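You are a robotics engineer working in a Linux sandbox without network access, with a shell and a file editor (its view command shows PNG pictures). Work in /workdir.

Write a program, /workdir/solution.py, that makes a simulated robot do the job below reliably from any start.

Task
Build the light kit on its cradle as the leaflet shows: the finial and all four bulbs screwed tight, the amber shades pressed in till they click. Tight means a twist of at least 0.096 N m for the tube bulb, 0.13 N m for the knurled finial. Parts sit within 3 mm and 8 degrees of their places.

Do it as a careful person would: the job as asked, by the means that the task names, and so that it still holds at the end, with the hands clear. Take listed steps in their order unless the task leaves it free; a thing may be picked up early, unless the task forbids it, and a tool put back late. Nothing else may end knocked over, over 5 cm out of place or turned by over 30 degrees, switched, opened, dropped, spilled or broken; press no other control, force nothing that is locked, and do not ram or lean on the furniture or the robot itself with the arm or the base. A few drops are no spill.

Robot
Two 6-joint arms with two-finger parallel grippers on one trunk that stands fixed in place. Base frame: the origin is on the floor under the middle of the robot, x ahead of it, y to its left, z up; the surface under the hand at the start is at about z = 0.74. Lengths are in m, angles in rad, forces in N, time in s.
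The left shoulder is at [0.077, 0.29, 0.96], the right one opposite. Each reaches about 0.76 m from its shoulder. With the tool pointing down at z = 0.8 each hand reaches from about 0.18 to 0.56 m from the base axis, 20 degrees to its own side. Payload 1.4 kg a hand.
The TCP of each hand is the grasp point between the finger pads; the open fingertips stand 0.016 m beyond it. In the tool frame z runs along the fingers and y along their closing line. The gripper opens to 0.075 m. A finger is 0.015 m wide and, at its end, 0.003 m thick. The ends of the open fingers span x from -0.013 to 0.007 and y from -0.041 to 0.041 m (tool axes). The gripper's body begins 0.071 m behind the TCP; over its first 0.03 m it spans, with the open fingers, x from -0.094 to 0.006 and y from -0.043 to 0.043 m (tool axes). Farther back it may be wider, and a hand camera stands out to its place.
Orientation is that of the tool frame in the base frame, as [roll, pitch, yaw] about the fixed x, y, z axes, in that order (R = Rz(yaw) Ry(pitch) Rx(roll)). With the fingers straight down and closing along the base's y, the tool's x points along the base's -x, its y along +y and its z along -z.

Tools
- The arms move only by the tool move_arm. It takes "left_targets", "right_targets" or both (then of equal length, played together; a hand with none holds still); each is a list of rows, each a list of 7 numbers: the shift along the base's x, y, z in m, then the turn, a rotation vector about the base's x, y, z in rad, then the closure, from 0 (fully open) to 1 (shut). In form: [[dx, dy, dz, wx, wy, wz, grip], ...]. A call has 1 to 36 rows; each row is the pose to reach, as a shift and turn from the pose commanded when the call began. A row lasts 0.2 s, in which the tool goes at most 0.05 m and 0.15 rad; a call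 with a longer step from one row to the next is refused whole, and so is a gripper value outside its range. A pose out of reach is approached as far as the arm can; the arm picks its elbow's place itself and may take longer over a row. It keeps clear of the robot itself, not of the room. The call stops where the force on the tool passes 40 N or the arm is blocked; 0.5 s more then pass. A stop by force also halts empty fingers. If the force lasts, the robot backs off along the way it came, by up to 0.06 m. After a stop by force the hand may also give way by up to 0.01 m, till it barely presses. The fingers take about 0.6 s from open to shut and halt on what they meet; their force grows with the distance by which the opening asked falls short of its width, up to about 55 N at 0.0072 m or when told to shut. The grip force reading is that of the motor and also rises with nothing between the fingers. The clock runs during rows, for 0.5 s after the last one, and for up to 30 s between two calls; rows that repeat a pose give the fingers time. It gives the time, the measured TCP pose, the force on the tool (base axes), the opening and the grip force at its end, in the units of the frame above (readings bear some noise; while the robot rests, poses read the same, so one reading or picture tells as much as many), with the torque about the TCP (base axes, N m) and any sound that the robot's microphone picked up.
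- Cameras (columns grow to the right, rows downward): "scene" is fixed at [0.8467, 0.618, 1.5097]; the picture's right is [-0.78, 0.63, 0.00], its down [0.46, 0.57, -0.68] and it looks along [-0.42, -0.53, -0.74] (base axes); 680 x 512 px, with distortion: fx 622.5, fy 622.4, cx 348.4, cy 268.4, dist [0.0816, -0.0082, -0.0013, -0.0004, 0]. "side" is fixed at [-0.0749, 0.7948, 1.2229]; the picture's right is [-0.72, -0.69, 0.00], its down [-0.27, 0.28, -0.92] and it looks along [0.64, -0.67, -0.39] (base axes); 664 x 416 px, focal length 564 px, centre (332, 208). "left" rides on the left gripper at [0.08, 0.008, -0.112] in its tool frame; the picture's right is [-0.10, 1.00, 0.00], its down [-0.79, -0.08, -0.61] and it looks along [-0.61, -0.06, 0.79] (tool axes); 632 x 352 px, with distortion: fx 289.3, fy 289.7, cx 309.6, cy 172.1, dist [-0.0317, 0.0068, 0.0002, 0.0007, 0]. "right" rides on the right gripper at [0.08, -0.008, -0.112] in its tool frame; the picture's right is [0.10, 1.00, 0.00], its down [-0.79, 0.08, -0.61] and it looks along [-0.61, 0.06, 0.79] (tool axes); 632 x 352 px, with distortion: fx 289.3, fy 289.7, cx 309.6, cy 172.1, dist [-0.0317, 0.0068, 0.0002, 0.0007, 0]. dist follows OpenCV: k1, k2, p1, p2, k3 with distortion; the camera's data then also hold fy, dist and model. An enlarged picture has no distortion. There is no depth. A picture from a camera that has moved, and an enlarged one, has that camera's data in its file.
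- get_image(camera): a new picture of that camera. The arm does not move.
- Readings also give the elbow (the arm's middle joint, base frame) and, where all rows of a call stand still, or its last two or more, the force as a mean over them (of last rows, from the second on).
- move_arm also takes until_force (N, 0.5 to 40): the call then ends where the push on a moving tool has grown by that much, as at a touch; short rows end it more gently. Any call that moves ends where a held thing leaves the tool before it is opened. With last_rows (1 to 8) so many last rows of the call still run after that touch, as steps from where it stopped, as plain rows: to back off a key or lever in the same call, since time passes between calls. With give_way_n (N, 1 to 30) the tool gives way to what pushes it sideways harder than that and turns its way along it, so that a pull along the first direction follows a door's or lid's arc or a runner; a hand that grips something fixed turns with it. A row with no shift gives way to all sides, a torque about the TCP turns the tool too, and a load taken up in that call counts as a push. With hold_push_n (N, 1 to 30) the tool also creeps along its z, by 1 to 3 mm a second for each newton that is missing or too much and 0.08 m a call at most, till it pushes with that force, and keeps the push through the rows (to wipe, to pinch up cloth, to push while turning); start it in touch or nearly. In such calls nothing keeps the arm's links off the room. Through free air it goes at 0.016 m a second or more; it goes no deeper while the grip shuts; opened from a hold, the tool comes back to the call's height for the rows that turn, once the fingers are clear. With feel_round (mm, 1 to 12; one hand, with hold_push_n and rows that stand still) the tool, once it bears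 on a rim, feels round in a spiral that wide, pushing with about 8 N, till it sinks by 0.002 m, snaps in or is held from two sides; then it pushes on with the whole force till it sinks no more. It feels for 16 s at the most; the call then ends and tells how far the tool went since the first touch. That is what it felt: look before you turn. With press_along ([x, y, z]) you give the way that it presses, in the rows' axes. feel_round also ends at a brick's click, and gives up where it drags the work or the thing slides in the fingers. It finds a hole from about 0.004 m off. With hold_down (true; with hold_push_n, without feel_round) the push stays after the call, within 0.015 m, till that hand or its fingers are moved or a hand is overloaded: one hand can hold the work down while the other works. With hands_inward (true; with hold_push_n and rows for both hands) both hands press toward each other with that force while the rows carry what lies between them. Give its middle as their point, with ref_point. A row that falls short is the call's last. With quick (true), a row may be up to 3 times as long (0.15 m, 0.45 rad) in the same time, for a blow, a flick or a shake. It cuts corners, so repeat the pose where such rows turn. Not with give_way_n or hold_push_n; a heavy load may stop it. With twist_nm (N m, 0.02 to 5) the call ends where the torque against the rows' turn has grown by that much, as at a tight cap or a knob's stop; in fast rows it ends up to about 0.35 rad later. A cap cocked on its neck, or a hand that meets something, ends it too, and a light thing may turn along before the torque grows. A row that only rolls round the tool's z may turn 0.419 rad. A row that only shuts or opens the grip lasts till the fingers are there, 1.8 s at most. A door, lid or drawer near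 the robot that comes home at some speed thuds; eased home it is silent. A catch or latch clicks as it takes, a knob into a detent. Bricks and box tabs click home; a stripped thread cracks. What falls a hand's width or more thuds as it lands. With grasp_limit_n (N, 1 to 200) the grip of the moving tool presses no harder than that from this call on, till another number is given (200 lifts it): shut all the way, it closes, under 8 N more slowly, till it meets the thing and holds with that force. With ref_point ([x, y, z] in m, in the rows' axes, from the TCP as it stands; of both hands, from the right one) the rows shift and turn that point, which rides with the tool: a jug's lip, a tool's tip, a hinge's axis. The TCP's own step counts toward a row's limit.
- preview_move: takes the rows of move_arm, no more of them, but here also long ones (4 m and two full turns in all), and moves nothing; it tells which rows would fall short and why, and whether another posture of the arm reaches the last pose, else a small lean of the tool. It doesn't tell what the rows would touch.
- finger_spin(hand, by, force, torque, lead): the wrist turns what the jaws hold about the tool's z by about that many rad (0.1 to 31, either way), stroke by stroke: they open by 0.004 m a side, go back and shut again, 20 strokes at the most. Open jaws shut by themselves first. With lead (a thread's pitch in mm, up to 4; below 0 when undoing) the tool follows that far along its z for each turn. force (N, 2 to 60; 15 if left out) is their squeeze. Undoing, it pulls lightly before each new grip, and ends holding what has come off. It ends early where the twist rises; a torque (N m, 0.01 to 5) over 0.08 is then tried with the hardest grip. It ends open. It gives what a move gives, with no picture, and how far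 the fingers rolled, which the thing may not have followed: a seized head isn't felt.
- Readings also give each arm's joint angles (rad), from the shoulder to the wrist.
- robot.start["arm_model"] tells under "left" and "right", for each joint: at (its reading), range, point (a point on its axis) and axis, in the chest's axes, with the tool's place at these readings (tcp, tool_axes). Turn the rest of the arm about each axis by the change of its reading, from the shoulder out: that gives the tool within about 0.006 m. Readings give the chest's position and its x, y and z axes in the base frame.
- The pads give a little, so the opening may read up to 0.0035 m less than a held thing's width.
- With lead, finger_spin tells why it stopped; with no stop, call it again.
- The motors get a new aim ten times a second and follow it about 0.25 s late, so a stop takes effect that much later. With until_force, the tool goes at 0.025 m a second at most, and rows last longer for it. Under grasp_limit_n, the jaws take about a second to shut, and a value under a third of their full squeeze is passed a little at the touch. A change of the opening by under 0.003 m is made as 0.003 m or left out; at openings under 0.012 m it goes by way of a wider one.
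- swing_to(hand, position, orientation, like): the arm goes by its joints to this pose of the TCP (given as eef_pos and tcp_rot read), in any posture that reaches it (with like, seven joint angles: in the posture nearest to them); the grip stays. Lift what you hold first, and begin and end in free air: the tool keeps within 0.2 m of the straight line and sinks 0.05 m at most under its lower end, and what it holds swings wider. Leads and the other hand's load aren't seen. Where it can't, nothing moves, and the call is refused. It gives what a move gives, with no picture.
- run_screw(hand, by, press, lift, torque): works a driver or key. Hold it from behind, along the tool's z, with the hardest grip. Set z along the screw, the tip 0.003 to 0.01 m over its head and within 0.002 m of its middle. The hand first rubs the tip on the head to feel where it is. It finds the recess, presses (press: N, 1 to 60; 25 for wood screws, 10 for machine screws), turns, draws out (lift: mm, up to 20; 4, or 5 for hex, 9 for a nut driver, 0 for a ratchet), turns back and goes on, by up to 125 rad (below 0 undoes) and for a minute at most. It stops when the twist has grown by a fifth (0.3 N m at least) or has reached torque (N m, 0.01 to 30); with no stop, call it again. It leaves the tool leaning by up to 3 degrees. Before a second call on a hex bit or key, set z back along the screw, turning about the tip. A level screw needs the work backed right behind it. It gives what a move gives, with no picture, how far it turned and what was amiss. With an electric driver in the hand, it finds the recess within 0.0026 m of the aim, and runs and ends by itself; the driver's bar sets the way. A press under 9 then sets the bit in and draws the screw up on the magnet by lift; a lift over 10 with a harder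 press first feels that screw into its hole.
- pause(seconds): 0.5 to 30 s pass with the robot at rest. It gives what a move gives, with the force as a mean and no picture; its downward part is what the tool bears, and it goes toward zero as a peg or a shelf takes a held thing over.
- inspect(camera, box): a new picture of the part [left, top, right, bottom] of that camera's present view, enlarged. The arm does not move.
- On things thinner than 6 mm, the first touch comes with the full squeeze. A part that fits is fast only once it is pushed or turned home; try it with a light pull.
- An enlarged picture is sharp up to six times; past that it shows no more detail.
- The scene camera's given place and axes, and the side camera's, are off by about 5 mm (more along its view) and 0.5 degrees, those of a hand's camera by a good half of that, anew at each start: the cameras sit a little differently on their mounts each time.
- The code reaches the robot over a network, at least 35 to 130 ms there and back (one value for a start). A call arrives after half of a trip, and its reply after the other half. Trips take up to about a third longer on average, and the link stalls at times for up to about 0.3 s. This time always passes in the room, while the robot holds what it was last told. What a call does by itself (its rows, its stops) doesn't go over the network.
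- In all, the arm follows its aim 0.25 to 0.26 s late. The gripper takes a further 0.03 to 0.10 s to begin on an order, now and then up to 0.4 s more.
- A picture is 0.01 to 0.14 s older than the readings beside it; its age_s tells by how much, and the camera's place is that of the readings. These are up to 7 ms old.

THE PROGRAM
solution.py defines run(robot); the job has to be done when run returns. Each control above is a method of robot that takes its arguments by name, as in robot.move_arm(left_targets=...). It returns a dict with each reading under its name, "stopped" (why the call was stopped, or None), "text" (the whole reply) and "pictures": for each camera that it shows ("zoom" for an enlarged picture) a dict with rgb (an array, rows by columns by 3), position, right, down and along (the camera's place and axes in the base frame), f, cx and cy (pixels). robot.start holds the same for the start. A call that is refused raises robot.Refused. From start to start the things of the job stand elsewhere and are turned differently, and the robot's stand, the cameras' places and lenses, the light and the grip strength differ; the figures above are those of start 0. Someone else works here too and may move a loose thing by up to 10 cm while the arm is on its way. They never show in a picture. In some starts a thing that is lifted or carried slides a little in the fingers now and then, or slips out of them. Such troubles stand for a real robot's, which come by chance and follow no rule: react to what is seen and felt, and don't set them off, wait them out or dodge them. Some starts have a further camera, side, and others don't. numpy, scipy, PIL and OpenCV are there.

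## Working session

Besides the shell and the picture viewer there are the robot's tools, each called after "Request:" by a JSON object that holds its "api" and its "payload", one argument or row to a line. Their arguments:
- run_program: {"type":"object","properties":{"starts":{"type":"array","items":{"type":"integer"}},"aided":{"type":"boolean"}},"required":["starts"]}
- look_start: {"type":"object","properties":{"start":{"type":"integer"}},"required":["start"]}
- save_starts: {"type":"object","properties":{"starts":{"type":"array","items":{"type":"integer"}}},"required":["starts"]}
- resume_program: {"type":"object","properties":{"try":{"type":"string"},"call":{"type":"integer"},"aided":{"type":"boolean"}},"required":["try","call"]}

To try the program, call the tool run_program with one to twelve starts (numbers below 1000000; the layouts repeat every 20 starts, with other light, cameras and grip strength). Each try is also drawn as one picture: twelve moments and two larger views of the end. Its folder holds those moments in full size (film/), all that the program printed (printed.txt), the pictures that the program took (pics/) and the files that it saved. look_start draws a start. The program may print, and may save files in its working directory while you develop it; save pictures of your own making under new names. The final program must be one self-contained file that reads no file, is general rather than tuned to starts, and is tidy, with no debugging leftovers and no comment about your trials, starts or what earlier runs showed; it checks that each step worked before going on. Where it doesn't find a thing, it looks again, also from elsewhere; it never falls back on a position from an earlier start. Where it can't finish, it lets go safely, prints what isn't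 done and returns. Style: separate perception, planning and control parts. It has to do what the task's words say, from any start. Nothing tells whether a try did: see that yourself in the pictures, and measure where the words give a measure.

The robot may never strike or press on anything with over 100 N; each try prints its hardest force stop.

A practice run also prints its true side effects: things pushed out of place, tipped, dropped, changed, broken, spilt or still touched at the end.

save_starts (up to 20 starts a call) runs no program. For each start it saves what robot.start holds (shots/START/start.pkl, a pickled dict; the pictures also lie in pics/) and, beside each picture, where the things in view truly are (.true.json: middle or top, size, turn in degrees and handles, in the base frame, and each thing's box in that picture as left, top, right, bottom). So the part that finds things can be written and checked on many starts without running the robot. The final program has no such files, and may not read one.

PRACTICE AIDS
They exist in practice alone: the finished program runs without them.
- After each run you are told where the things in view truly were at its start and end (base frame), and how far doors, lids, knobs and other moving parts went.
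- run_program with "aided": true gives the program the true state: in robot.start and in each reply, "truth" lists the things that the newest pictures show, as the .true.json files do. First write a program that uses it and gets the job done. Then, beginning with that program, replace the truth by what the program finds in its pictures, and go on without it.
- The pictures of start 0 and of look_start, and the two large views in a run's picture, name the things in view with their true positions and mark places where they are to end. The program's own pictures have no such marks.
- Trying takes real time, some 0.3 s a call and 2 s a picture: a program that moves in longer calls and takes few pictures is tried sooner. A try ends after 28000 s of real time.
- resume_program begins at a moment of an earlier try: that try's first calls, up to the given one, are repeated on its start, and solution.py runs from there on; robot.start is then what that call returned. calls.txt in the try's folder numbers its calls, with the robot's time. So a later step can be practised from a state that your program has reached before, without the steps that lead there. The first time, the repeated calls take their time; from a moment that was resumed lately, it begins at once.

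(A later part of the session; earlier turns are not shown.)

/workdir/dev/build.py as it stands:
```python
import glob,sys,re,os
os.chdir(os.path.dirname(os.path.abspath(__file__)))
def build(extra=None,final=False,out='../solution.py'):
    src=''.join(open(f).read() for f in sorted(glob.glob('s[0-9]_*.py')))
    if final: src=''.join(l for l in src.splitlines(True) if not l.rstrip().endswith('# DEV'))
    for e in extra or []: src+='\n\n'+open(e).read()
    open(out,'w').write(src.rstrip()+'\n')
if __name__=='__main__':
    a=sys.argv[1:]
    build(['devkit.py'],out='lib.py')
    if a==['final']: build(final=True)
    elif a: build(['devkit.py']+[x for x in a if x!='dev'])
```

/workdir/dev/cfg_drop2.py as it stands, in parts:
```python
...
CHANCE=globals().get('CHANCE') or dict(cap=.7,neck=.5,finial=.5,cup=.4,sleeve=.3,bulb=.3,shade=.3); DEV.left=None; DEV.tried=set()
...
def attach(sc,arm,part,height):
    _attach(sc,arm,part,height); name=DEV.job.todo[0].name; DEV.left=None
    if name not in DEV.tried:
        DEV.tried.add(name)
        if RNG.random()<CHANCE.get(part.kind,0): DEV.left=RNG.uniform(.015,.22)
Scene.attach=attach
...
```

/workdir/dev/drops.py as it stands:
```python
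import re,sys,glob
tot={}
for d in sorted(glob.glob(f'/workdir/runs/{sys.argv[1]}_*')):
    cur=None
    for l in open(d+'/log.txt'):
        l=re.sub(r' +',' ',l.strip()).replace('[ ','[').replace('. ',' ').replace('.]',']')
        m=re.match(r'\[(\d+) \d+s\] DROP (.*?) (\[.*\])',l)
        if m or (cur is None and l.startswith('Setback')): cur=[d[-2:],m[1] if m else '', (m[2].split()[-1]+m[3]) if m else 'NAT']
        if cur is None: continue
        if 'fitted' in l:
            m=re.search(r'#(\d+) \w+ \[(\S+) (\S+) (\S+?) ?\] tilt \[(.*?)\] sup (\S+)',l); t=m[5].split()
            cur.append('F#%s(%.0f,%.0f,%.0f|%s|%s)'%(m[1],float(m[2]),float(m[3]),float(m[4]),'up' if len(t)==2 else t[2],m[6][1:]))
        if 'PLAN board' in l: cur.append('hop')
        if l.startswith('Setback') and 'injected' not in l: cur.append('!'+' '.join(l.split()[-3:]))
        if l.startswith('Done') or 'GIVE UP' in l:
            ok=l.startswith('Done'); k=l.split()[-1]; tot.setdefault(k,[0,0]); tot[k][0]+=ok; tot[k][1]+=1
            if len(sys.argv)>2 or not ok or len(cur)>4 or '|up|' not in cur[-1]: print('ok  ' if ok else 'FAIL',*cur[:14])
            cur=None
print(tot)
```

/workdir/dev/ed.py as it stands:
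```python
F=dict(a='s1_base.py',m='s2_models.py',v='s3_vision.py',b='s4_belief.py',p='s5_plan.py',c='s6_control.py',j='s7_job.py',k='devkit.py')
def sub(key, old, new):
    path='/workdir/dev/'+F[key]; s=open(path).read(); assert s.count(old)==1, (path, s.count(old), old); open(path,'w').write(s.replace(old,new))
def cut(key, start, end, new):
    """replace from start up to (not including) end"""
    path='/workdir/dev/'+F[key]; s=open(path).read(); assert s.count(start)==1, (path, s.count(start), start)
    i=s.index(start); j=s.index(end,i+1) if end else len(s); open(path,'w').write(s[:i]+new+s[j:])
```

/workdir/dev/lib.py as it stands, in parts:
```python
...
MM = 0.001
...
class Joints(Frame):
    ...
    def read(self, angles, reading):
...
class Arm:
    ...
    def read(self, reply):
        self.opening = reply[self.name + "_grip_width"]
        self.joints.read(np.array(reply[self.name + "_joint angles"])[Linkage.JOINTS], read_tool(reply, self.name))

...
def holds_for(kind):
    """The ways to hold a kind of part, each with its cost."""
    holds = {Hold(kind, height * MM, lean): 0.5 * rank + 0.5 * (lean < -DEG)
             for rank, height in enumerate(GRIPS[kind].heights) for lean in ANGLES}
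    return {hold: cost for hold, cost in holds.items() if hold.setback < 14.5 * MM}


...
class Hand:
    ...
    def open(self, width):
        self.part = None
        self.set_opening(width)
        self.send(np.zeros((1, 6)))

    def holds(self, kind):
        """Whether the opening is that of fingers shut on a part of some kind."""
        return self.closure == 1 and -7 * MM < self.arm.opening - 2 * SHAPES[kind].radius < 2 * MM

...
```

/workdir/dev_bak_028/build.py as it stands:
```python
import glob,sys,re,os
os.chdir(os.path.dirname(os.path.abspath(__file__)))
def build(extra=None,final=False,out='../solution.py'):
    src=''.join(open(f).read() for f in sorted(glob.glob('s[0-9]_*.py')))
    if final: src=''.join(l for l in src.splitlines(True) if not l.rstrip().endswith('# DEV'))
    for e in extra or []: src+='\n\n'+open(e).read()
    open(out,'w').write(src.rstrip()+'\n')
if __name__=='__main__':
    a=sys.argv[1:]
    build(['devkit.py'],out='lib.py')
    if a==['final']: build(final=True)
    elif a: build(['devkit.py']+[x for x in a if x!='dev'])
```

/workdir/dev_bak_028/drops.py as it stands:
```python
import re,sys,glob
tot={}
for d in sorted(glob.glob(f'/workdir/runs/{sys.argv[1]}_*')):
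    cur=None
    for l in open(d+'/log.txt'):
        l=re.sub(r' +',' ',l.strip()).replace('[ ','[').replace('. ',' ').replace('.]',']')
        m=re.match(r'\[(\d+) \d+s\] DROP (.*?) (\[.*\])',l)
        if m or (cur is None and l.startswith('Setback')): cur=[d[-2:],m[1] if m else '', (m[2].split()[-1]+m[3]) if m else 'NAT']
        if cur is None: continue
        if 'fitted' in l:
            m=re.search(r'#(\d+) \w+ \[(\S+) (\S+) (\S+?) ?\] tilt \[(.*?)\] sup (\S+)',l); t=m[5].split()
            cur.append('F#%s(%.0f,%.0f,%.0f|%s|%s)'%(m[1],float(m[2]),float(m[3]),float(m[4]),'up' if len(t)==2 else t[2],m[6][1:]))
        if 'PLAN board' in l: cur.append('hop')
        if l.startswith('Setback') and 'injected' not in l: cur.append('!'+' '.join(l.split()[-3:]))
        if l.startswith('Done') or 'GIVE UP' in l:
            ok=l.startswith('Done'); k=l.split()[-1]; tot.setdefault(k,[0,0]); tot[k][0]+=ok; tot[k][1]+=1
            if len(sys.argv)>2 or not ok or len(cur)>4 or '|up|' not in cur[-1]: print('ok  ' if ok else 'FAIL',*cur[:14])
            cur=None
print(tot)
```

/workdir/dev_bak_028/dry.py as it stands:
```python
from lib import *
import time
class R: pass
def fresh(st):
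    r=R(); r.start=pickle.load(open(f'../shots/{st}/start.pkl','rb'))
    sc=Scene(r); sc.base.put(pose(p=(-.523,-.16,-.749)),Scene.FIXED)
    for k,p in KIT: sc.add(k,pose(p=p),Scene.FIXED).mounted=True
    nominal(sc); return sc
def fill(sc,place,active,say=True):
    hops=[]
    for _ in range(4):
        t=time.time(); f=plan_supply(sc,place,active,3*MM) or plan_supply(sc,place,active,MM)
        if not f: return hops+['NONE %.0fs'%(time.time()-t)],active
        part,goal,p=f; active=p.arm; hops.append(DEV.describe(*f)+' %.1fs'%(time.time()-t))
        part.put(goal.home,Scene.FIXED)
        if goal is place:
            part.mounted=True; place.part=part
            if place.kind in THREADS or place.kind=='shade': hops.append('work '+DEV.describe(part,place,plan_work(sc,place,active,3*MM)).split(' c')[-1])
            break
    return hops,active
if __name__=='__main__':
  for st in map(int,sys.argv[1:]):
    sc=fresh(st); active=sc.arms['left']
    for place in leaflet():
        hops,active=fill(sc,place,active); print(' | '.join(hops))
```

```bash
cd /workdir/dev; python3 - <<'E'
from ed import *
sub('p','''    return {hold: cost for hold, cost in holds.items() if hold.setback < 14.5 * MM}
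''','''    return {hold: cost + 0.3 * (hold.setback > 12 * MM) for hold, cost in holds.items() if hold.setback < 14.5 * MM}
''')
s=open('cfg_drop2.py').read().replace("RNG.uniform(.015,.22)","RNG.uniform(*globals().get('SPAN',(.015,.22)))")
open('cfg_drop2.py','w').write(s)
open('cfg_flat.py','w').write("ONLY=('cap','cup'); CHANCE=dict(cap=1,cup=.9); SPAN=(.06,.33)\n")
E
python3 build.py; python3 dry.py 0 | cut -c1-150
```

```text
cap left [-140.    0.] c0.65 h5 l15 b14 -25/15 -15/15 [-100.   65.] 0.1s
neck left [-140.   68.] c0.18 h13 l20 b8 -10/20 -15/20 [-100.   65.] 0.2s
finial left [-140.  -68.] c0.81 h9 l25 b11 -35/25 -15/25 [-100.   65.] 0.2s | work 0.62 h9 l20 b11 -15/20 -15/20 [-115.   80.]
far right cup left [ -20. -180.] c1.51 h8 l40 b13 -10/40 -20/40 [-65. -15.] 0.3s
far left cup left [ -20. -270.] c2.10 h8 l40 b13 -85/40 20/40 [15. 55.] 0.3s
near right cup right [  70. -270.] c0.71 h8 l30 b13 20/30 45/30 [ 0. 90.] 0.3s
board[ -23. -156.    0.][0. 0. 1.] right [  70. -180.] c1.32 h8 l40 b13 35/40 90/40 [ 80. 105.] 0.9s | near left cup left [ -23. -156.] c0.67 h8 l20 b
far right sleeve left [-110.  310.] c0.73 h24 l40 b11 25/40 -20/40 [-65.  20.] 0.3s
far left sleeve left [-110.  252.] c0.41 h24 l30 b11 20/30 -5/30 [-55.  40.] 0.3s
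near right sleeve left [-110.  136.] c0.14 h24 l15 b10 20/15 -30/15 [-140.   80.] 0.4s
near left sleeve left [-110.  194.] c0.22 h24 l20 b10 -10/20 -10/20 [-115.  100.] 0.2s
far right bulb left [-110. -314.] c1.90 h46 l45 b4 -25/45 -20/45 [-70.  25.] 1.0s | work 1.74 h46 l45 b4 -20/45 -20/45 [-75.  30.]
far left bulb left [-110. -251.] c1.43 h46 l35 b0 -55/35 -5/35 [-55.  45.] 0.9s | work 1.31 h46 l35 b0 -5/35 -5/35 [-65.  50.]
near right bulb left [-110. -188.] c0.49 h46 l15 b0 -45/15 -30/15 [-140.   80.] 1.2s | work 0.49 h46 l15 b0 -30/15 -30/15 [-140.   80.]
near left bulb left [-110. -125.] c0.52 h46 l5 b0 -75/5 -10/5 [-125.  105.] 0.7s | work 0.39 h46 l5 b0 -10/5 -10/5 [-125.  105.]
far right shade left [-25. 270.] c1.15 h78 l50 b0 10/50 -20/50 [-55. -20.] 0.5s | work 0.93 h78 l45 b0 -20/45 -20/45 [-70. -20.]
far left shade left [ 70. 270.] c0.94 h78 l45 b0 10/45 -20/45 [-50. -20.] 0.5s | work 0.59 h78 l35 b0 -20/35 -20/35 [-65. -15.]
near right shade left [ 70. 175.] c0.41 h78 l30 b0 5/30 -30/30 [-95.  40.] 0.5s | work 0.10 h78 l15 b0 -30/15 -30/15 [-140.   80.]
near left shade left [-25. 175.] c0.10 h78 l15 b0 5/15 -10/15 [-75.  60.] 0.3s | work 0.01 h78 l5 b0 -10/5 -10/5 [-125.  105.]
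```

```bash
cd /workdir/dev; python3 dry.py 0 | sed -E 's/ c[0-9.]+ / /g; s/ [0-9.]+s//g; s/work [0-9.]+//' > ../tmp/o1.txt; cd ../dev_bak_028; python3 dry.py 0 | sed -E 's/ c[0-9.]+ / /g; s/ [0-9.]+s//g; s/work [0-9.]+//' > ../tmp/o2.txt; diff ../tmp/o1.txt ../tmp/o2.txt | cut -c1-200; cd ../dev; python3 build.py dev cfg_flat.py cfg_drop2.py
```

```text
(no output)
```

Request:
{"api": "run_program", "payload": {
  "starts": [68,69,70,71,72,73,74,75,76,77,78,79]
}}

```text
start 68: the program ran to its end; ended at 438 s after 363 calls; force stops 0; side effects: none; picture: runs/029_start68/film.png
truly, at the start (base frame, m): shade cup middle [0.593, -0.02, 0.755], turned -90.0 degrees; socket sleeve middle [0.413, 0.47, 0.766], turned -90.0 degrees; shade cup middle [0.593, -0.11, 0.755], turned -90.0 degrees; socket sleeve middle [0.413, 0.412, 0.766], turned -90.0 degrees; shade cup middle [0.503, -0.02, 0.755], turned -90.0 degrees; socket sleeve middle [0.413, 0.354, 0.766], turned -90.0 degrees; shade cup middle [0.503, -0.11, 0.755], turned -90.0 degrees; socket sleeve middle [0.413, 0.296, 0.766], turned -90.0 degrees; center cap middle [0.383, 0.16, 0.756], turned -90.0 degrees; finial neck middle [0.383, 0.228, 0.76], turned -90.0 degrees; tube bulb middle [0.413, 0.035, 0.79], turned 90.0 degrees; amber shade middle [0.593, 0.43, 0.799], turned 90.0 degrees; tube bulb middle [0.413, -0.028, 0.79], turned 90.0 degrees; amber shade middle [0.593, 0.335, 0.799], turned 90.0 degrees; tube bulb middle [0.413, -0.091, 0.79], turned 90.0 degrees; amber shade middle [0.498, 0.43, 0.799], turned 90.0 degrees
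truly, at the end (base frame, m): shade cup middle [0.598, 0.234, 0.801], turned -95.0 degrees; socket sleeve middle [0.413, 0.47, 0.766], turned -90.0 degrees; shade cup middle [0.45, 0.086, 0.801], turned -59.0 degrees; socket sleeve middle [0.413, 0.412, 0.766], turned -90.0 degrees; shade cup middle [0.449, 0.235, 0.801], turned -180.0 degrees; socket sleeve middle [0.413, 0.354, 0.766], turned -90.0 degrees; shade cup middle [0.597, 0.086, 0.801], turned -34.0 degrees; socket sleeve middle [0.413, 0.296, 0.766], turned -90.0 degrees; center cap middle [0.641, 0.154, 0.756], turned 8.0 degrees; finial neck middle [0.383, 0.228, 0.76], turned -90.0 degrees; tube bulb middle [0.413, 0.035, 0.79], turned 90.0 degrees; amber shade middle [0.593, 0.43, 0.799], turned 90.0 degrees; tube bulb middle [0.413, -0.028, 0.79], turned 90.0 degrees; amber shade middle [0.593, 0.335, 0.799], turned 90.0 degrees; tube bulb middle [0.412, -0.091, 0.79], turned 91.0 degrees; amber shade middle [0.498, 0.43, 0.799], turned 90.0 degrees
363 calls 438 s; 4 done;  no cap is within reach;  no cap is within reach;  no cap is within reach;  no cap is within reach;  the cup isn't where it should be; failed ['cap']

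start 69: the program ran to its end; ended at 527 s after 416 calls; force stops 0; side effects: none; picture: runs/029_start69/film.png
truly, at the start (base frame, m): shade cup middle [0.593, -0.02, 0.755], turned -90.0 degrees; socket sleeve middle [0.413, 0.47, 0.766], turned -90.0 degrees; shade cup middle [0.593, -0.11, 0.755], turned -90.0 degrees; socket sleeve middle [0.413, 0.412, 0.766], turned -90.0 degrees; shade cup middle [0.503, -0.02, 0.755], turned -90.0 degrees; socket sleeve middle [0.413, 0.354, 0.766], turned -90.0 degrees; shade cup middle [0.503, -0.11, 0.755], turned -90.0 degrees; socket sleeve middle [0.413, 0.296, 0.766], turned -90.0 degrees; center cap middle [0.383, 0.16, 0.756], turned -90.0 degrees; finial neck middle [0.383, 0.228, 0.76], turned -90.0 degrees; tube bulb middle [0.413, 0.035, 0.79], turned 90.0 degrees; amber shade middle [0.593, 0.43, 0.799], turned 90.0 degrees; tube bulb middle [0.413, -0.028, 0.79], turned 90.0 degrees; amber shade middle [0.593, 0.335, 0.799], turned 90.0 degrees; tube bulb middle [0.413, -0.091, 0.79], turned 90.0 degrees; amber shade middle [0.498, 0.43, 0.799], turned 90.0 degrees
truly, at the end (base frame, m): shade cup middle [0.635, 0.156, 0.755], turned 4.0 degrees; socket sleeve middle [0.413, 0.47, 0.766], turned -90.0 degrees; shade cup middle [0.598, 0.235, 0.801], turned -109.0 degrees; socket sleeve middle [0.413, 0.412, 0.766], turned -90.0 degrees; shade cup middle [0.534, 0.042, 0.755], turned 81.0 degrees; socket sleeve middle [0.413, 0.354, 0.766], turned -90.0 degrees; shade cup middle [0.598, 0.086, 0.801], turned -25.0 degrees; socket sleeve middle [0.413, 0.296, 0.766], turned -90.0 degrees; center cap middle [0.523, 0.161, 0.808], turned 64.0 degrees; finial neck middle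 [0.383, 0.228, 0.76], turned -90.0 degrees; tube bulb middle [0.413, 0.035, 0.79], turned 90.0 degrees; amber shade middle [0.593, 0.43, 0.799], turned 90.0 degrees; tube bulb middle [0.412, -0.028, 0.79], turned 93.0 degrees; amber shade middle [0.593, 0.335, 0.799], turned 90.0 degrees; tube bulb middle [0.413, -0.091, 0.79], turned 90.0 degrees; amber shade middle [0.498, 0.43, 0.799], turned 90.0 degrees
416 calls 527 s; 3 done;  the cap left the fingers;  the cap slid in the fingers;  no cup is within reach;  no cup is within reach;  no cup is within reach;  no cup is within reach;  no cup is within reach;  no cup is within reach; failed ['near right cup', 'near left cup']

start 70: the program ran to its end; ended at 659 s after 584 calls; force stops 0; side effects: none; picture: runs/029_start70/film.png
truly, at the start (base frame, m): shade cup middle [0.593, -0.02, 0.755], turned -90.0 degrees; socket sleeve middle [0.413, 0.47, 0.766], turned -90.0 degrees; shade cup middle [0.593, -0.11, 0.755], turned -90.0 degrees; socket sleeve middle [0.413, 0.412, 0.766], turned -90.0 degrees; shade cup middle [0.503, -0.02, 0.755], turned -90.0 degrees; socket sleeve middle [0.413, 0.354, 0.766], turned -90.0 degrees; shade cup middle [0.503, -0.11, 0.755], turned -90.0 degrees; socket sleeve middle [0.413, 0.296, 0.766], turned -90.0 degrees; center cap middle [0.383, 0.16, 0.756], turned -90.0 degrees; finial neck middle [0.383, 0.228, 0.76], turned -90.0 degrees; tube bulb middle [0.413, 0.035, 0.79], turned 90.0 degrees; amber shade middle [0.593, 0.43, 0.799], turned 90.0 degrees; tube bulb middle [0.413, -0.028, 0.79], turned 90.0 degrees; amber shade middle [0.593, 0.335, 0.799], turned 90.0 degrees; tube bulb middle [0.413, -0.091, 0.79], turned 90.0 degrees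; amber shade middle [0.498, 0.43, 0.799], turned 90.0 degrees
truly, at the end (base frame, m): shade cup middle [0.449, 0.234, 0.801], turned -20.0 degrees; socket sleeve middle [0.413, 0.47, 0.766], turned -90.0 degrees; shade cup middle [0.45, 0.085, 0.801], turned -75.0 degrees; socket sleeve middle [0.413, 0.412, 0.766], turned -90.0 degrees; shade cup middle [0.597, 0.087, 0.801], turned -105.0 degrees; socket sleeve middle [0.413, 0.354, 0.766], turned -90.0 degrees; shade cup middle [0.597, 0.234, 0.801], turned 28.0 degrees; socket sleeve middle [0.413, 0.296, 0.766], turned -90.0 degrees; center cap middle [0.427, 0.193, 0.756], turned -67.0 degrees; finial neck middle [0.383, 0.228, 0.76], turned -90.0 degrees; tube bulb middle [0.414, 0.035, 0.79], turned 90.0 degrees; amber shade middle [0.593, 0.43, 0.799], turned 90.0 degrees; tube bulb middle [0.414, -0.028, 0.79], turned 90.0 degrees; amber shade middle [0.593, 0.335, 0.799], turned 90.0 degrees; tube bulb middle [0.414, -0.091, 0.79], turned 90.0 degrees; amber shade middle [0.498, 0.43, 0.799], turned 90.0 degrees
584 calls 659 s; 4 done;  the cap doesn't go down onto the board;  the cap doesn't go down onto the board;  the cap doesn't go down onto the board;  the cap isn't where it should be;  the left hand doesn't get to its place; failed ['cap']

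start 71: the program ran to its end; ended at 492 s after 401 calls; force stops 0; side effects: none; picture: runs/029_start71/film.png
truly, at the start (base frame, m): shade cup middle [0.593, -0.02, 0.755], turned -90.0 degrees; socket sleeve middle [0.413, 0.47, 0.766], turned -90.0 degrees; shade cup middle [0.593, -0.11, 0.755], turned -90.0 degrees; socket sleeve middle [0.413, 0.412, 0.766], turned -90.0 degrees; shade cup middle [0.503, -0.02, 0.755], turned -90.0 degrees; socket sleeve middle [0.413, 0.354, 0.766], turned -90.0 degrees; shade cup middle [0.503, -0.11, 0.755], turned -90.0 degrees; socket sleeve middle [0.413, 0.296, 0.766], turned -90.0 degrees; center cap middle [0.383, 0.16, 0.756], turned -90.0 degrees; finial neck middle [0.383, 0.228, 0.76], turned -90.0 degrees; tube bulb middle [0.413, 0.035, 0.79], turned 90.0 degrees; amber shade middle [0.593, 0.43, 0.799], turned 90.0 degrees; tube bulb middle [0.413, -0.028, 0.79], turned 90.0 degrees; amber shade middle [0.593, 0.335, 0.799], turned 90.0 degrees; tube bulb middle [0.413, -0.091, 0.79], turned 90.0 degrees; amber shade middle [0.498, 0.43, 0.799], turned 90.0 degrees
truly, at the end (base frame, m): shade cup middle [0.449, 0.086, 0.801], turned -75.0 degrees; socket sleeve middle [0.413, 0.47, 0.766], turned -90.0 degrees; shade cup middle [0.598, 0.235, 0.801], turned -65.0 degrees; socket sleeve middle [0.413, 0.412, 0.766], turned -90.0 degrees; shade cup middle [0.597, 0.085, 0.801], turned -100.0 degrees; socket sleeve middle [0.413, 0.354, 0.766], turned -90.0 degrees; shade cup middle [0.449, 0.234, 0.801], turned 2.0 degrees; socket sleeve middle [0.413, 0.296, 0.766], turned -90.0 degrees; center cap middle [0.434, 0.153, 0.756], turned -86.0 degrees; finial neck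 middle [0.368, -0.075, 0.76], turned -110.0 degrees; tube bulb middle [0.413, 0.035, 0.79], turned 90.0 degrees; amber shade middle [0.593, 0.43, 0.799], turned 90.0 degrees; tube bulb middle [0.413, -0.028, 0.79], turned 90.0 degrees; amber shade middle [0.593, 0.335, 0.799], turned 90.0 degrees; tube bulb middle [0.413, -0.091, 0.79], turned 90.0 degrees; amber shade middle [0.498, 0.43, 0.799], turned 90.0 degrees
401 calls 492 s; 4 done;  no cap is within reach;  no cap is within reach;  no cap is within reach;  no cap is within reach;  the cup isn't where it should be; failed ['cap']

start 72: the program ran to its end; ended at 385 s after 314 calls; force stops 0; side effects: none; picture: runs/029_start72/film.png
truly, at the start (base frame, m): shade cup middle [0.593, -0.02, 0.755], turned -90.0 degrees; socket sleeve middle [0.413, 0.47, 0.766], turned -90.0 degrees; shade cup middle [0.593, -0.11, 0.755], turned -90.0 degrees; socket sleeve middle [0.413, 0.412, 0.766], turned -90.0 degrees; shade cup middle [0.503, -0.02, 0.755], turned -90.0 degrees; socket sleeve middle [0.413, 0.354, 0.766], turned -90.0 degrees; shade cup middle [0.503, -0.11, 0.755], turned -90.0 degrees; socket sleeve middle [0.413, 0.296, 0.766], turned -90.0 degrees; center cap middle [0.383, 0.16, 0.756], turned -90.0 degrees; finial neck middle [0.383, 0.228, 0.76], turned -90.0 degrees; tube bulb middle [0.413, 0.035, 0.79], turned 90.0 degrees; amber shade middle [0.593, 0.43, 0.799], turned 90.0 degrees; tube bulb middle [0.413, -0.028, 0.79], turned 90.0 degrees; amber shade middle [0.593, 0.335, 0.799], turned 90.0 degrees; tube bulb middle [0.413, -0.091, 0.79], turned 90.0 degrees; amber shade middle [0.498, 0.43, 0.799], turned 90.0 degrees
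truly, at the end (base frame, m): shade cup middle [0.45, 0.235, 0.801], turned -48.0 degrees; socket sleeve middle [0.413, 0.47, 0.766], turned -90.0 degrees; shade cup middle [0.449, 0.087, 0.801], turned -75.0 degrees; socket sleeve middle [0.413, 0.412, 0.766], turned -90.0 degrees; shade cup middle [0.597, 0.235, 0.801], turned -3.0 degrees; socket sleeve middle [0.413, 0.354, 0.766], turned -90.0 degrees; shade cup middle [0.598, 0.085, 0.801], turned -25.0 degrees; socket sleeve middle [0.413, 0.296, 0.766], turned -90.0 degrees; center cap middle [0.524, 0.16, 0.808], turned -81.0 degrees; finial neck middle [0.383, 0.228, 0.76], turned -90.0 degrees; tube bulb middle [0.413, 0.035, 0.79], turned 90.0 degrees; amber shade middle [0.593, 0.43, 0.799], turned 90.0 degrees; tube bulb middle [0.413, -0.028, 0.79], turned 90.0 degrees; amber shade middle [0.593, 0.335, 0.799], turned 90.0 degrees; tube bulb middle [0.413, -0.091, 0.79], turned 90.0 degrees; amber shade middle [0.498, 0.43, 0.799], turned 90.0 degrees
314 calls 385 s; 5 done; failed []

start 73: the program ran to its end; ended at 330 s after 288 calls; force stops 0; side effects: none; picture: runs/029_start73/film.png
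truly, at the start (base frame, m): shade cup middle [0.593, -0.02, 0.755], turned -90.0 degrees; socket sleeve middle [0.413, 0.47, 0.766], turned -90.0 degrees; shade cup middle [0.593, -0.11, 0.755], turned -90.0 degrees; socket sleeve middle [0.413, 0.412, 0.766], turned -90.0 degrees; shade cup middle [0.503, -0.02, 0.755], turned -90.0 degrees; socket sleeve middle [0.413, 0.354, 0.766], turned -90.0 degrees; shade cup middle [0.503, -0.11, 0.755], turned -90.0 degrees; socket sleeve middle [0.413, 0.296, 0.766], turned -90.0 degrees; center cap middle [0.383, 0.16, 0.756], turned -90.0 degrees; finial neck middle [0.383, 0.228, 0.76], turned -90.0 degrees; tube bulb middle [0.413, 0.035, 0.79], turned 90.0 degrees; amber shade middle [0.593, 0.43, 0.799], turned 90.0 degrees; tube bulb middle [0.413, -0.028, 0.79], turned 90.0 degrees; amber shade middle [0.593, 0.335, 0.799], turned 90.0 degrees; tube bulb middle [0.413, -0.091, 0.79], turned 90.0 degrees; amber shade middle [0.498, 0.43, 0.799], turned 90.0 degrees
truly, at the end (base frame, m): shade cup middle [0.45, 0.235, 0.801], turned -15.0 degrees; socket sleeve middle [0.413, 0.47, 0.766], turned -90.0 degrees; shade cup middle [0.449, 0.086, 0.801], turned -64.0 degrees; socket sleeve middle [0.413, 0.412, 0.766], turned -90.0 degrees; shade cup middle [0.598, 0.086, 0.801], turned -100.0 degrees; socket sleeve middle [0.413, 0.354, 0.766], turned -90.0 degrees; shade cup middle [0.598, 0.234, 0.801], turned 15.0 degrees; socket sleeve middle [0.413, 0.296, 0.766], turned -90.0 degrees; center cap middle [0.522, 0.161, 0.808], turned -80.0 degrees; finial neck middle [0.383, 0.228, 0.76], turned -90.0 degrees; tube bulb middle [0.413, 0.035, 0.79], turned 90.0 degrees; amber shade middle [0.593, 0.43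, 0.799], turned 90.0 degrees; tube bulb middle [0.413, -0.028, 0.79], turned 90.0 degrees; amber shade middle [0.593, 0.335, 0.799], turned 90.0 degrees; tube bulb middle [0.413, -0.091, 0.79], turned 90.0 degrees; amber shade middle [0.498, 0.43, 0.799], turned 90.0 degrees
288 calls 330 s; 5 done; failed []

start 74: the program ran to its end; ended at 472 s after 407 calls; force stops 0; side effects: none; picture: runs/029_start74/film.png
truly, at the start (base frame, m): shade cup middle [0.593, -0.02, 0.755], turned -90.0 degrees; socket sleeve middle [0.413, 0.47, 0.766], turned -90.0 degrees; shade cup middle [0.593, -0.11, 0.755], turned -90.0 degrees; socket sleeve middle [0.413, 0.412, 0.766], turned -90.0 degrees; shade cup middle [0.503, -0.02, 0.755], turned -90.0 degrees; socket sleeve middle [0.413, 0.354, 0.766], turned -90.0 degrees; shade cup middle [0.503, -0.11, 0.755], turned -90.0 degrees; socket sleeve middle [0.413, 0.296, 0.766], turned -90.0 degrees; center cap middle [0.383, 0.16, 0.756], turned -90.0 degrees; finial neck middle [0.383, 0.228, 0.76], turned -90.0 degrees; tube bulb middle [0.413, 0.035, 0.79], turned 90.0 degrees; amber shade middle [0.593, 0.43, 0.799], turned 90.0 degrees; tube bulb middle [0.413, -0.028, 0.79], turned 90.0 degrees; amber shade middle [0.593, 0.335, 0.799], turned 90.0 degrees; tube bulb middle [0.413, -0.091, 0.79], turned 90.0 degrees; amber shade middle [0.498, 0.43, 0.799], turned 90.0 degrees
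truly, at the end (base frame, m): shade cup middle [0.449, 0.086, 0.801], turned -98.0 degrees; socket sleeve middle [0.413, 0.47, 0.766], turned -90.0 degrees; shade cup middle [0.597, 0.087, 0.801], turned -64.0 degrees; socket sleeve middle [0.413, 0.412, 0.766], turned -90.0 degrees; shade cup middle [0.449, 0.233, 0.801], turned -52.0 degrees; socket sleeve middle [0.413, 0.354, 0.766], turned -90.0 degrees; shade cup middle [0.597, 0.235, 0.801], turned 8.0 degrees; socket sleeve middle [0.413, 0.296, 0.766], turned -90.0 degrees; center cap middle [0.524, 0.16, 0.808], turned -107.0 degrees; finial neck middle [0.383, 0.228, 0.76], turned -90.0 degrees; tube bulb middle [0.407, 0.037, 0.792], turned 89.0 degrees; amber shade middle [0.593, 0.43, 0.799], turned 90.0 degrees; tube bulb middle [0.413, -0.028, 0.79], turned 90.0 degrees; amber shade middle [0.593, 0.335, 0.799], turned 90.0 degrees; tube bulb middle [0.413, -0.091, 0.79], turned 90.0 degrees; amber shade middle [0.498, 0.43, 0.799], turned 90.0 degrees
407 calls 472 s; 5 done;  the cup doesn't go down onto the near left cup;  the left hand doesn't get to its place;  the cup isn't where it should be; failed []

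start 75: the program ran to its end; ended at 731 s after 645 calls; force stops 0; side effects: none; picture: runs/029_start75/film.png
truly, at the start (base frame, m): shade cup middle [0.593, -0.02, 0.755], turned -90.0 degrees; socket sleeve middle [0.413, 0.47, 0.766], turned -90.0 degrees; shade cup middle [0.593, -0.11, 0.755], turned -90.0 degrees; socket sleeve middle [0.413, 0.412, 0.766], turned -90.0 degrees; shade cup middle [0.503, -0.02, 0.755], turned -90.0 degrees; socket sleeve middle [0.413, 0.354, 0.766], turned -90.0 degrees; shade cup middle [0.503, -0.11, 0.755], turned -90.0 degrees; socket sleeve middle [0.413, 0.296, 0.766], turned -90.0 degrees; center cap middle [0.383, 0.16, 0.756], turned -90.0 degrees; finial neck middle [0.383, 0.228, 0.76], turned -90.0 degrees; tube bulb middle [0.413, 0.035, 0.79], turned 90.0 degrees; amber shade middle [0.593, 0.43, 0.799], turned 90.0 degrees; tube bulb middle [0.413, -0.028, 0.79], turned 90.0 degrees; amber shade middle [0.593, 0.335, 0.799], turned 90.0 degrees; tube bulb middle [0.413, -0.091, 0.79], turned 90.0 degrees; amber shade middle [0.498, 0.43, 0.799], turned 90.0 degrees
truly, at the end (base frame, m): shade cup middle [0.45, 0.085, 0.801], turned -53.0 degrees; socket sleeve middle [0.413, 0.47, 0.766], turned -90.0 degrees; shade cup middle [0.597, 0.235, 0.801], turned -120.0 degrees; socket sleeve middle [0.413, 0.412, 0.766], turned -90.0 degrees; shade cup middle [0.448, 0.234, 0.801], turned -180.0 degrees; socket sleeve middle [0.413, 0.354, 0.766], turned -90.0 degrees; shade cup middle [0.599, 0.087, 0.801], turned -11.0 degrees; socket sleeve middle [0.413, 0.296, 0.766], turned -90.0 degrees; center cap middle [0.524, 0.16, 0.808], turned -79.0 degrees; finial neck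 middle [0.383, 0.228, 0.76], turned -90.0 degrees; tube bulb middle [0.413, 0.035, 0.79], turned 90.0 degrees; amber shade middle [0.593, 0.43, 0.799], turned 90.0 degrees; tube bulb middle [0.413, -0.028, 0.79], turned 90.0 degrees; amber shade middle [0.593, 0.335, 0.799], turned 90.0 degrees; tube bulb middle [0.413, -0.091, 0.79], turned 90.0 degrees; amber shade middle [0.498, 0.43, 0.799], turned 90.0 degrees
645 calls 731 s; 5 done;  the left hand doesn't get to its place;  the left hand doesn't get to its place;  the cup doesn't go down onto the far left cup;  the left hand doesn't get to its place;  the cup isn't where it should be; failed []

start 76: the program ran to its end; ended at 497 s after 383 calls; force stops 0; side effects: none; picture: runs/029_start76/film.png
truly, at the start (base frame, m): shade cup middle [0.593, -0.02, 0.755], turned -90.0 degrees; socket sleeve middle [0.413, 0.47, 0.766], turned -90.0 degrees; shade cup middle [0.593, -0.11, 0.755], turned -90.0 degrees; socket sleeve middle [0.413, 0.412, 0.766], turned -90.0 degrees; shade cup middle [0.503, -0.02, 0.755], turned -90.0 degrees; socket sleeve middle [0.413, 0.354, 0.766], turned -90.0 degrees; shade cup middle [0.503, -0.11, 0.755], turned -90.0 degrees; socket sleeve middle [0.413, 0.296, 0.766], turned -90.0 degrees; center cap middle [0.383, 0.16, 0.756], turned -90.0 degrees; finial neck middle [0.383, 0.228, 0.76], turned -90.0 degrees; tube bulb middle [0.413, 0.035, 0.79], turned 90.0 degrees; amber shade middle [0.593, 0.43, 0.799], turned 90.0 degrees; tube bulb middle [0.413, -0.028, 0.79], turned 90.0 degrees; amber shade middle [0.593, 0.335, 0.799], turned 90.0 degrees; tube bulb middle [0.413, -0.091, 0.79], turned 90.0 degrees; amber shade middle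 [0.498, 0.43, 0.799], turned 90.0 degrees
truly, at the end (base frame, m): shade cup middle [0.459, 0.017, 0.755], turned -123.0 degrees; socket sleeve middle [0.413, 0.47, 0.766], turned -90.0 degrees; shade cup middle [0.596, 0.234, 0.801], turned -9.0 degrees; socket sleeve middle [0.413, 0.412, 0.766], turned -90.0 degrees; shade cup middle [0.531, -0.098, 0.755], turned -26.0 degrees; socket sleeve middle [0.413, 0.354, 0.766], turned -90.0 degrees; shade cup middle [0.597, 0.086, 0.801], turned -34.0 degrees; socket sleeve middle [0.413, 0.296, 0.766], turned -90.0 degrees; center cap middle [0.522, 0.159, 0.808], turned -86.0 degrees; finial neck middle [0.383, 0.228, 0.76], turned -90.0 degrees; tube bulb middle [0.413, 0.035, 0.79], turned 90.0 degrees; amber shade middle [0.593, 0.43, 0.799], turned 90.0 degrees; tube bulb middle [0.413, -0.028, 0.79], turned 90.0 degrees; amber shade middle [0.593, 0.335, 0.799], turned 90.0 degrees; tube bulb middle [0.413, -0.091, 0.79], turned 90.0 degrees; amber shade middle [0.498, 0.43, 0.799], turned 90.0 degrees
383 calls 497 s; 3 done;  no cup is within reach;  no cup is within reach;  no cup is within reach;  no cup is within reach;  no cup is within reach;  no cup is within reach;  no cup is within reach;  no cup is within reach; failed ['near right cup', 'near left cup']

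start 77: the program ran to its end; ended at 495 s after 413 calls; force stops 0; side effects: none; picture: runs/029_start77/film.png
truly, at the start (base frame, m): shade cup middle [0.593, -0.02, 0.755], turned -90.0 degrees; socket sleeve middle [0.413, 0.47, 0.766], turned -90.0 degrees; shade cup middle [0.593, -0.11, 0.755], turned -90.0 degrees; socket sleeve middle [0.413, 0.412, 0.766], turned -90.0 degrees; shade cup middle [0.503, -0.02, 0.755], turned -90.0 degrees; socket sleeve middle [0.413, 0.354, 0.766], turned -90.0 degrees; shade cup middle [0.503, -0.11, 0.755], turned -90.0 degrees; socket sleeve middle [0.413, 0.296, 0.766], turned -90.0 degrees; center cap middle [0.383, 0.16, 0.756], turned -90.0 degrees; finial neck middle [0.383, 0.228, 0.76], turned -90.0 degrees; tube bulb middle [0.413, 0.035, 0.79], turned 90.0 degrees; amber shade middle [0.593, 0.43, 0.799], turned 90.0 degrees; tube bulb middle [0.413, -0.028, 0.79], turned 90.0 degrees; amber shade middle [0.593, 0.335, 0.799], turned 90.0 degrees; tube bulb middle [0.413, -0.091, 0.79], turned 90.0 degrees; amber shade middle [0.498, 0.43, 0.799], turned 90.0 degrees
truly, at the end (base frame, m): shade cup middle [0.531, 0.075, 0.755], turned -89.0 degrees; socket sleeve middle [0.413, 0.47, 0.766], turned -90.0 degrees; shade cup middle [0.448, 0.086, 0.801], turned -75.0 degrees; socket sleeve middle [0.413, 0.412, 0.766], turned -90.0 degrees; shade cup middle [0.596, 0.235, 0.801], turned -18.0 degrees; socket sleeve middle [0.413, 0.354, 0.766], turned -90.0 degrees; shade cup middle [0.597, 0.086, 0.801], turned -26.0 degrees; socket sleeve middle [0.413, 0.296, 0.766], turned -90.0 degrees; center cap middle [0.438, 0.15, 0.756], turned -97.0 degrees; finial neck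 middle [0.367, -0.074, 0.76], turned -109.0 degrees; tube bulb middle [0.413, 0.035, 0.79], turned 90.0 degrees; amber shade middle [0.593, 0.43, 0.799], turned 90.0 degrees; tube bulb middle [0.413, -0.028, 0.79], turned 90.0 degrees; amber shade middle [0.593, 0.335, 0.799], turned 90.0 degrees; tube bulb middle [0.413, -0.091, 0.79], turned 90.0 degrees; amber shade middle [0.498, 0.43, 0.799], turned 90.0 degrees
413 calls 495 s; 3 done;  no cap is within reach;  no cap is within reach;  no cap is within reach;  no cap is within reach;  the cup slid in the fingers;  no cup is within reach;  no cup is within reach;  no cup is within reach; failed ['cap', 'near left cup']

start 78: the program ran to its end; ended at 430 s after 376 calls; force stops 0; side effects: none; picture: runs/029_start78/film.png
truly, at the start (base frame, m): shade cup middle [0.593, -0.02, 0.755], turned -90.0 degrees; socket sleeve middle [0.413, 0.47, 0.766], turned -90.0 degrees; shade cup middle [0.593, -0.11, 0.755], turned -90.0 degrees; socket sleeve middle [0.413, 0.412, 0.766], turned -90.0 degrees; shade cup middle [0.503, -0.02, 0.755], turned -90.0 degrees; socket sleeve middle [0.413, 0.354, 0.766], turned -90.0 degrees; shade cup middle [0.503, -0.11, 0.755], turned -90.0 degrees; socket sleeve middle [0.413, 0.296, 0.766], turned -90.0 degrees; center cap middle [0.383, 0.16, 0.756], turned -90.0 degrees; finial neck middle [0.383, 0.228, 0.76], turned -90.0 degrees; tube bulb middle [0.413, 0.035, 0.79], turned 90.0 degrees; amber shade middle [0.593, 0.43, 0.799], turned 90.0 degrees; tube bulb middle [0.413, -0.028, 0.79], turned 90.0 degrees; amber shade middle [0.593, 0.335, 0.799], turned 90.0 degrees; tube bulb middle [0.413, -0.091, 0.79], turned 90.0 degrees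; amber shade middle [0.498, 0.43, 0.799], turned 90.0 degrees
truly, at the end (base frame, m): shade cup middle [0.598, 0.234, 0.801], turned -50.0 degrees; socket sleeve middle [0.413, 0.47, 0.766], turned -90.0 degrees; shade cup middle [0.448, 0.085, 0.801], turned -77.0 degrees; socket sleeve middle [0.413, 0.412, 0.766], turned -90.0 degrees; shade cup middle [0.597, 0.084, 0.801], turned -105.0 degrees; socket sleeve middle [0.413, 0.354, 0.766], turned -90.0 degrees; shade cup middle [0.448, 0.235, 0.801], turned -128.0 degrees; socket sleeve middle [0.413, 0.296, 0.766], turned -90.0 degrees; center cap middle [0.523, 0.161, 0.808], turned -80.0 degrees; finial neck middle [0.383, 0.228, 0.76], turned -90.0 degrees; tube bulb middle [0.413, 0.035, 0.79], turned 90.0 degrees; amber shade middle [0.593, 0.43, 0.799], turned 90.0 degrees; tube bulb middle [0.413, -0.028, 0.79], turned 90.0 degrees; amber shade middle [0.593, 0.335, 0.799], turned 90.0 degrees; tube bulb middle [0.413, -0.091, 0.79], turned 90.0 degrees; amber shade middle [0.498, 0.43, 0.799], turned 90.0 degrees
376 calls 430 s; 5 done;  the cup left the fingers;  the cup left the fingers; failed []

start 79: the program ran to its end; ended at 348 s after 291 calls; force stops 0; side effects: none; picture: runs/029_start79/film.png
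truly, at the start (base frame, m): shade cup middle [0.593, -0.02, 0.755], turned -90.0 degrees; socket sleeve middle [0.413, 0.47, 0.766], turned -90.0 degrees; shade cup middle [0.593, -0.11, 0.755], turned -90.0 degrees; socket sleeve middle [0.413, 0.412, 0.766], turned -90.0 degrees; shade cup middle [0.503, -0.02, 0.755], turned -90.0 degrees; socket sleeve middle [0.413, 0.354, 0.766], turned -90.0 degrees; shade cup middle [0.503, -0.11, 0.755], turned -90.0 degrees; socket sleeve middle [0.413, 0.296, 0.766], turned -90.0 degrees; center cap middle [0.383, 0.16, 0.756], turned -90.0 degrees; finial neck middle [0.383, 0.228, 0.76], turned -90.0 degrees; tube bulb middle [0.413, 0.035, 0.79], turned 90.0 degrees; amber shade middle [0.593, 0.43, 0.799], turned 90.0 degrees; tube bulb middle [0.413, -0.028, 0.79], turned 90.0 degrees; amber shade middle [0.593, 0.335, 0.799], turned 90.0 degrees; tube bulb middle [0.413, -0.091, 0.79], turned 90.0 degrees; amber shade middle [0.498, 0.43, 0.799], turned 90.0 degrees
truly, at the end (base frame, m): shade cup middle [0.449, 0.234, 0.801], turned -85.0 degrees; socket sleeve middle [0.413, 0.47, 0.766], turned -90.0 degrees; shade cup middle [0.449, 0.085, 0.801], turned -96.0 degrees; socket sleeve middle [0.413, 0.412, 0.766], turned -90.0 degrees; shade cup middle [0.598, 0.086, 0.801], turned -100.0 degrees; socket sleeve middle [0.413, 0.354, 0.766], turned -90.0 degrees; shade cup middle [0.598, 0.233, 0.801], turned 20.0 degrees; socket sleeve middle [0.413, 0.296, 0.766], turned -90.0 degrees; center cap middle [0.523, 0.16, 0.808], turned -85.0 degrees; finial neck middle [0.383, 0.228, 0.76], turned -90.0 degrees; tube bulb middle [0.413, 0.035, 0.79], turned 90.0 degrees; amber shade middle [0.593, 0.43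, 0.799], turned 90.0 degrees; tube bulb middle [0.413, -0.028, 0.79], turned 90.0 degrees; amber shade middle [0.593, 0.335, 0.799], turned 90.0 degrees; tube bulb middle [0.413, -0.091, 0.79], turned 90.0 degrees; amber shade middle [0.498, 0.43, 0.799], turned 90.0 degrees
291 calls 348 s; 5 done; failed []
```

```bash
cd /workdir/dev; python3 drops.py 029 all | cut -c1-170
```

```text
FAIL 68 64 cap[1 -1 114] F#33(118,-6,0|up|.97) !is within reach F#35(118,-6,0|up|.98) !is within reach F#37(118,-6,0|up|.96) !is within reach F#39(118,-6,0|up|.97) !is wi
ok   68 106 cup[65 -83 111] F#44(12,-145,11|-1|.92)
ok   68 234 cup[65 -271 98] F#70(67,-271,-0|up|.77)
ok   68 284 cup[27 -276 69] F#81(28,-293,-0|up|.79) hop !it should be F#85(-64,-259,-0|up|.81) hop
ok   69 66 cap[-63 2 128] F#33(-91,-4,0|up|.92) !left the fingers F#39(-179,-21,14|-1|.83) hop !in the fingers F#46(-179,-24,14|-1|.78) hop F#53(-113,-19,0|up|.87)
ok   69 201 cup[76 -69 114] F#64(29,-136,11|-1|.88)
ok   69 247 cup[73 6 112] F#75(112,-4,12|-1|.82) hop
FAIL 69  NAT !is within reach F#92(27,-134,11|-1|.92) F#93(112,-5,12|-1|.88) !is within reach F#95(27,-134,11|-1|.88) F#96(112,-5,12|-1|.88) !is within reach F#98(26,-134
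FAIL 69 386 cup[5 -86 127] F#115(11,-119,11|-1|.91) !is within reach F#117(11,-119,11|-1|.92) !is within reach F#119(11,-118,11|-1|.90) !is within reach F#121(11,-119,11|
FAIL 70 64 cap[-15 3 129] F#33(-116,-18,14|-1|.92) hop !onto the board F#50(-111,-19,14|-1|.77) hop !onto the board F#67(-108,-21,14|-1|.76) hop !onto the board F#84(-104
ok   70 388 cup[-1 -192 114] F#96(-6,-223,-0|up|.80)
ok   70 456 cup[64 -273 65] F#110(65,-273,-0|up|.74)
ok   70 524 cup[66 -178 126] F#123(67,-179,-0|up|.79) hop
FAIL 71 65 cap[-64 1 128] F#34(-89,-7,-0|up|.86) hop hop !is within reach F#48(-89,-7,0|up|.89) !is within reach F#50(-89,-7,0|up|.91) !is within reach F#52(-89,-7,-0|up|
ok   71 162 cup[27 -162 113] F#57(21,-179,13|up|.72)
ok   71 241 cup[68 -182 68] F#74(66,-182,-0|up|.77) hop
ok   71 312 cup[59 -181 114] F#91(62,-182,-0|up|.77)
ok   71 367 cup[-2 -170 64] F#102(-3,-169,-0|up|.82)
ok   72 65 cap[-145 1 70] F#33(-144,0,0|up|.87)
ok   72 114 cup[-23 -268 96] F#44(-23,-268,-0|up|.78)
ok   72 168 cup[-17 -156 127] F#55(-21,-177,-0|up|.78)
ok   72 231 cup[56 -305 30] F#69(61,-275,-0|up|.77)
ok   72 277 cup[-26 -1 125] F#81(-2,-102,-0|up|.75)
ok   73 64 cap[-118 0 128] F#33(-141,-1,0|up|.94)
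ok   73 133 cup[-21 -268 67] F#50(-21,-266,-0|up|.80)
ok   73 200 cup[62 -265 114] F#64(69,-271,-0|up|.75)
ok   74 66 cap[-64 1 128] F#34(-87,-2,0|up|.88)
ok   74 108 cup[66 -81 114] F#45(45,-96,32|-0.06|.40) F#46(46,-112,30|-0.55|.66)
ok   74 182 cup[3 -177 112] F#60(47,-112,-0|up|.73) F#61(-2,-194,-0|up|.79)
ok   74 229 cup[-46 -96 115] F#72(-29,-107,-0|up|.80)
ok   74  NAT !near left cup !to its place F#94(42,-105,-0|up|.72) F#95(-111,-116,9|0.98|.96) !it should be F#98(-12,-137,0|up|.78)
ok   75 79 cap[-144 3 98] F#38(-144,3,0|up|.85)
ok   75 125 cup[65 -81 112] F#49(41,-104,-0|up|.78)
ok   75  NAT !to its place !to its place F#73(45,-105,-0|up|.75) !far left cup !to its place F#89(52,-116,30|-0.06|.55) hop !it should be F#101(42,-180,-0|up|.78) F#102(4
ok   75 535 cup[-74 -74 89] F#123(-74,-75,46|up|.66)
ok   76 85 cap[-0 0 102] F#38(-1,0,52|up|.81)
ok   76 132 cup[73 -76 111] F#49(-4,-130,11|-1|.92)
ok   76 206 cup[4 -212 72] F#63(17,-211,-0|up|.79) hop
FAIL 76 284 cup[-66 -110 113] F#80(-58,-142,0|up|.71) hop F#87(8,-258,11|-1|.98) !is within reach F#89(8,-258,12|-1|.99) F#90(-64,-143,0|up|.76) !is within reach F#92(8,-
FAIL 76  NAT !is within reach F#102(9,-258,12|-1|.99) !is within reach F#104(9,-258,12|-1|.98) !is within reach F#106(8,-258,11|-1|.98) !is within reach F#108(8,-258,12|-
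FAIL 77 81 cap[-65 3 129] F#39(-85,-10,0|up|.82) hop hop !is within reach F#53(-85,-10,0|up|.82) !is within reach F#55(-85,-10,0|up|.84) !is within reach F#57(-85,-10,0|u
ok   77  NAT !in the fingers
ok   77 260 cup[-7 -130 127] F#76(-12,-150,-0|up|.77)
ok   77 333 cup[56 -309 49] F#90(61,-284,-0|up|.76)
FAIL 77 383 cup[-1 -53 125] F#101(8,-86,-0|up|.69) !is within reach F#103(8,-86,0|up|.70) !is within reach F#105(8,-85,0|up|.69) !is within reach F#107(8,-85,0|up|.70) !i
ok   78 94 cup[75 -75 99] F#41(75,-74,46|up|.70) !left the fingers F#46(75,-74,46|up|.69) !left the fingers F#50(75,-75,46|up|.71)
ok   78 179 cup[1 -172 113] F#61(1,-193,0|up|.78) hop
ok   78 279 cup[45 -241 114] F#81(62,-262,-0|up|.75)
ok   79 64 cap[-145 2 98] F#34(-144,0,0|up|.87)
ok   79 131 cup[-24 -267 95] F#51(-23,-268,-0|up|.81)
ok   79 196 cup[12 -198 115] F#65(24,-217,-0|up|.78)
ok   79 251 cup[72 -175 99] F#76(71,-177,-0|up|.80)
{'cap': [7, 11], 'cup': [36, 41]}
```

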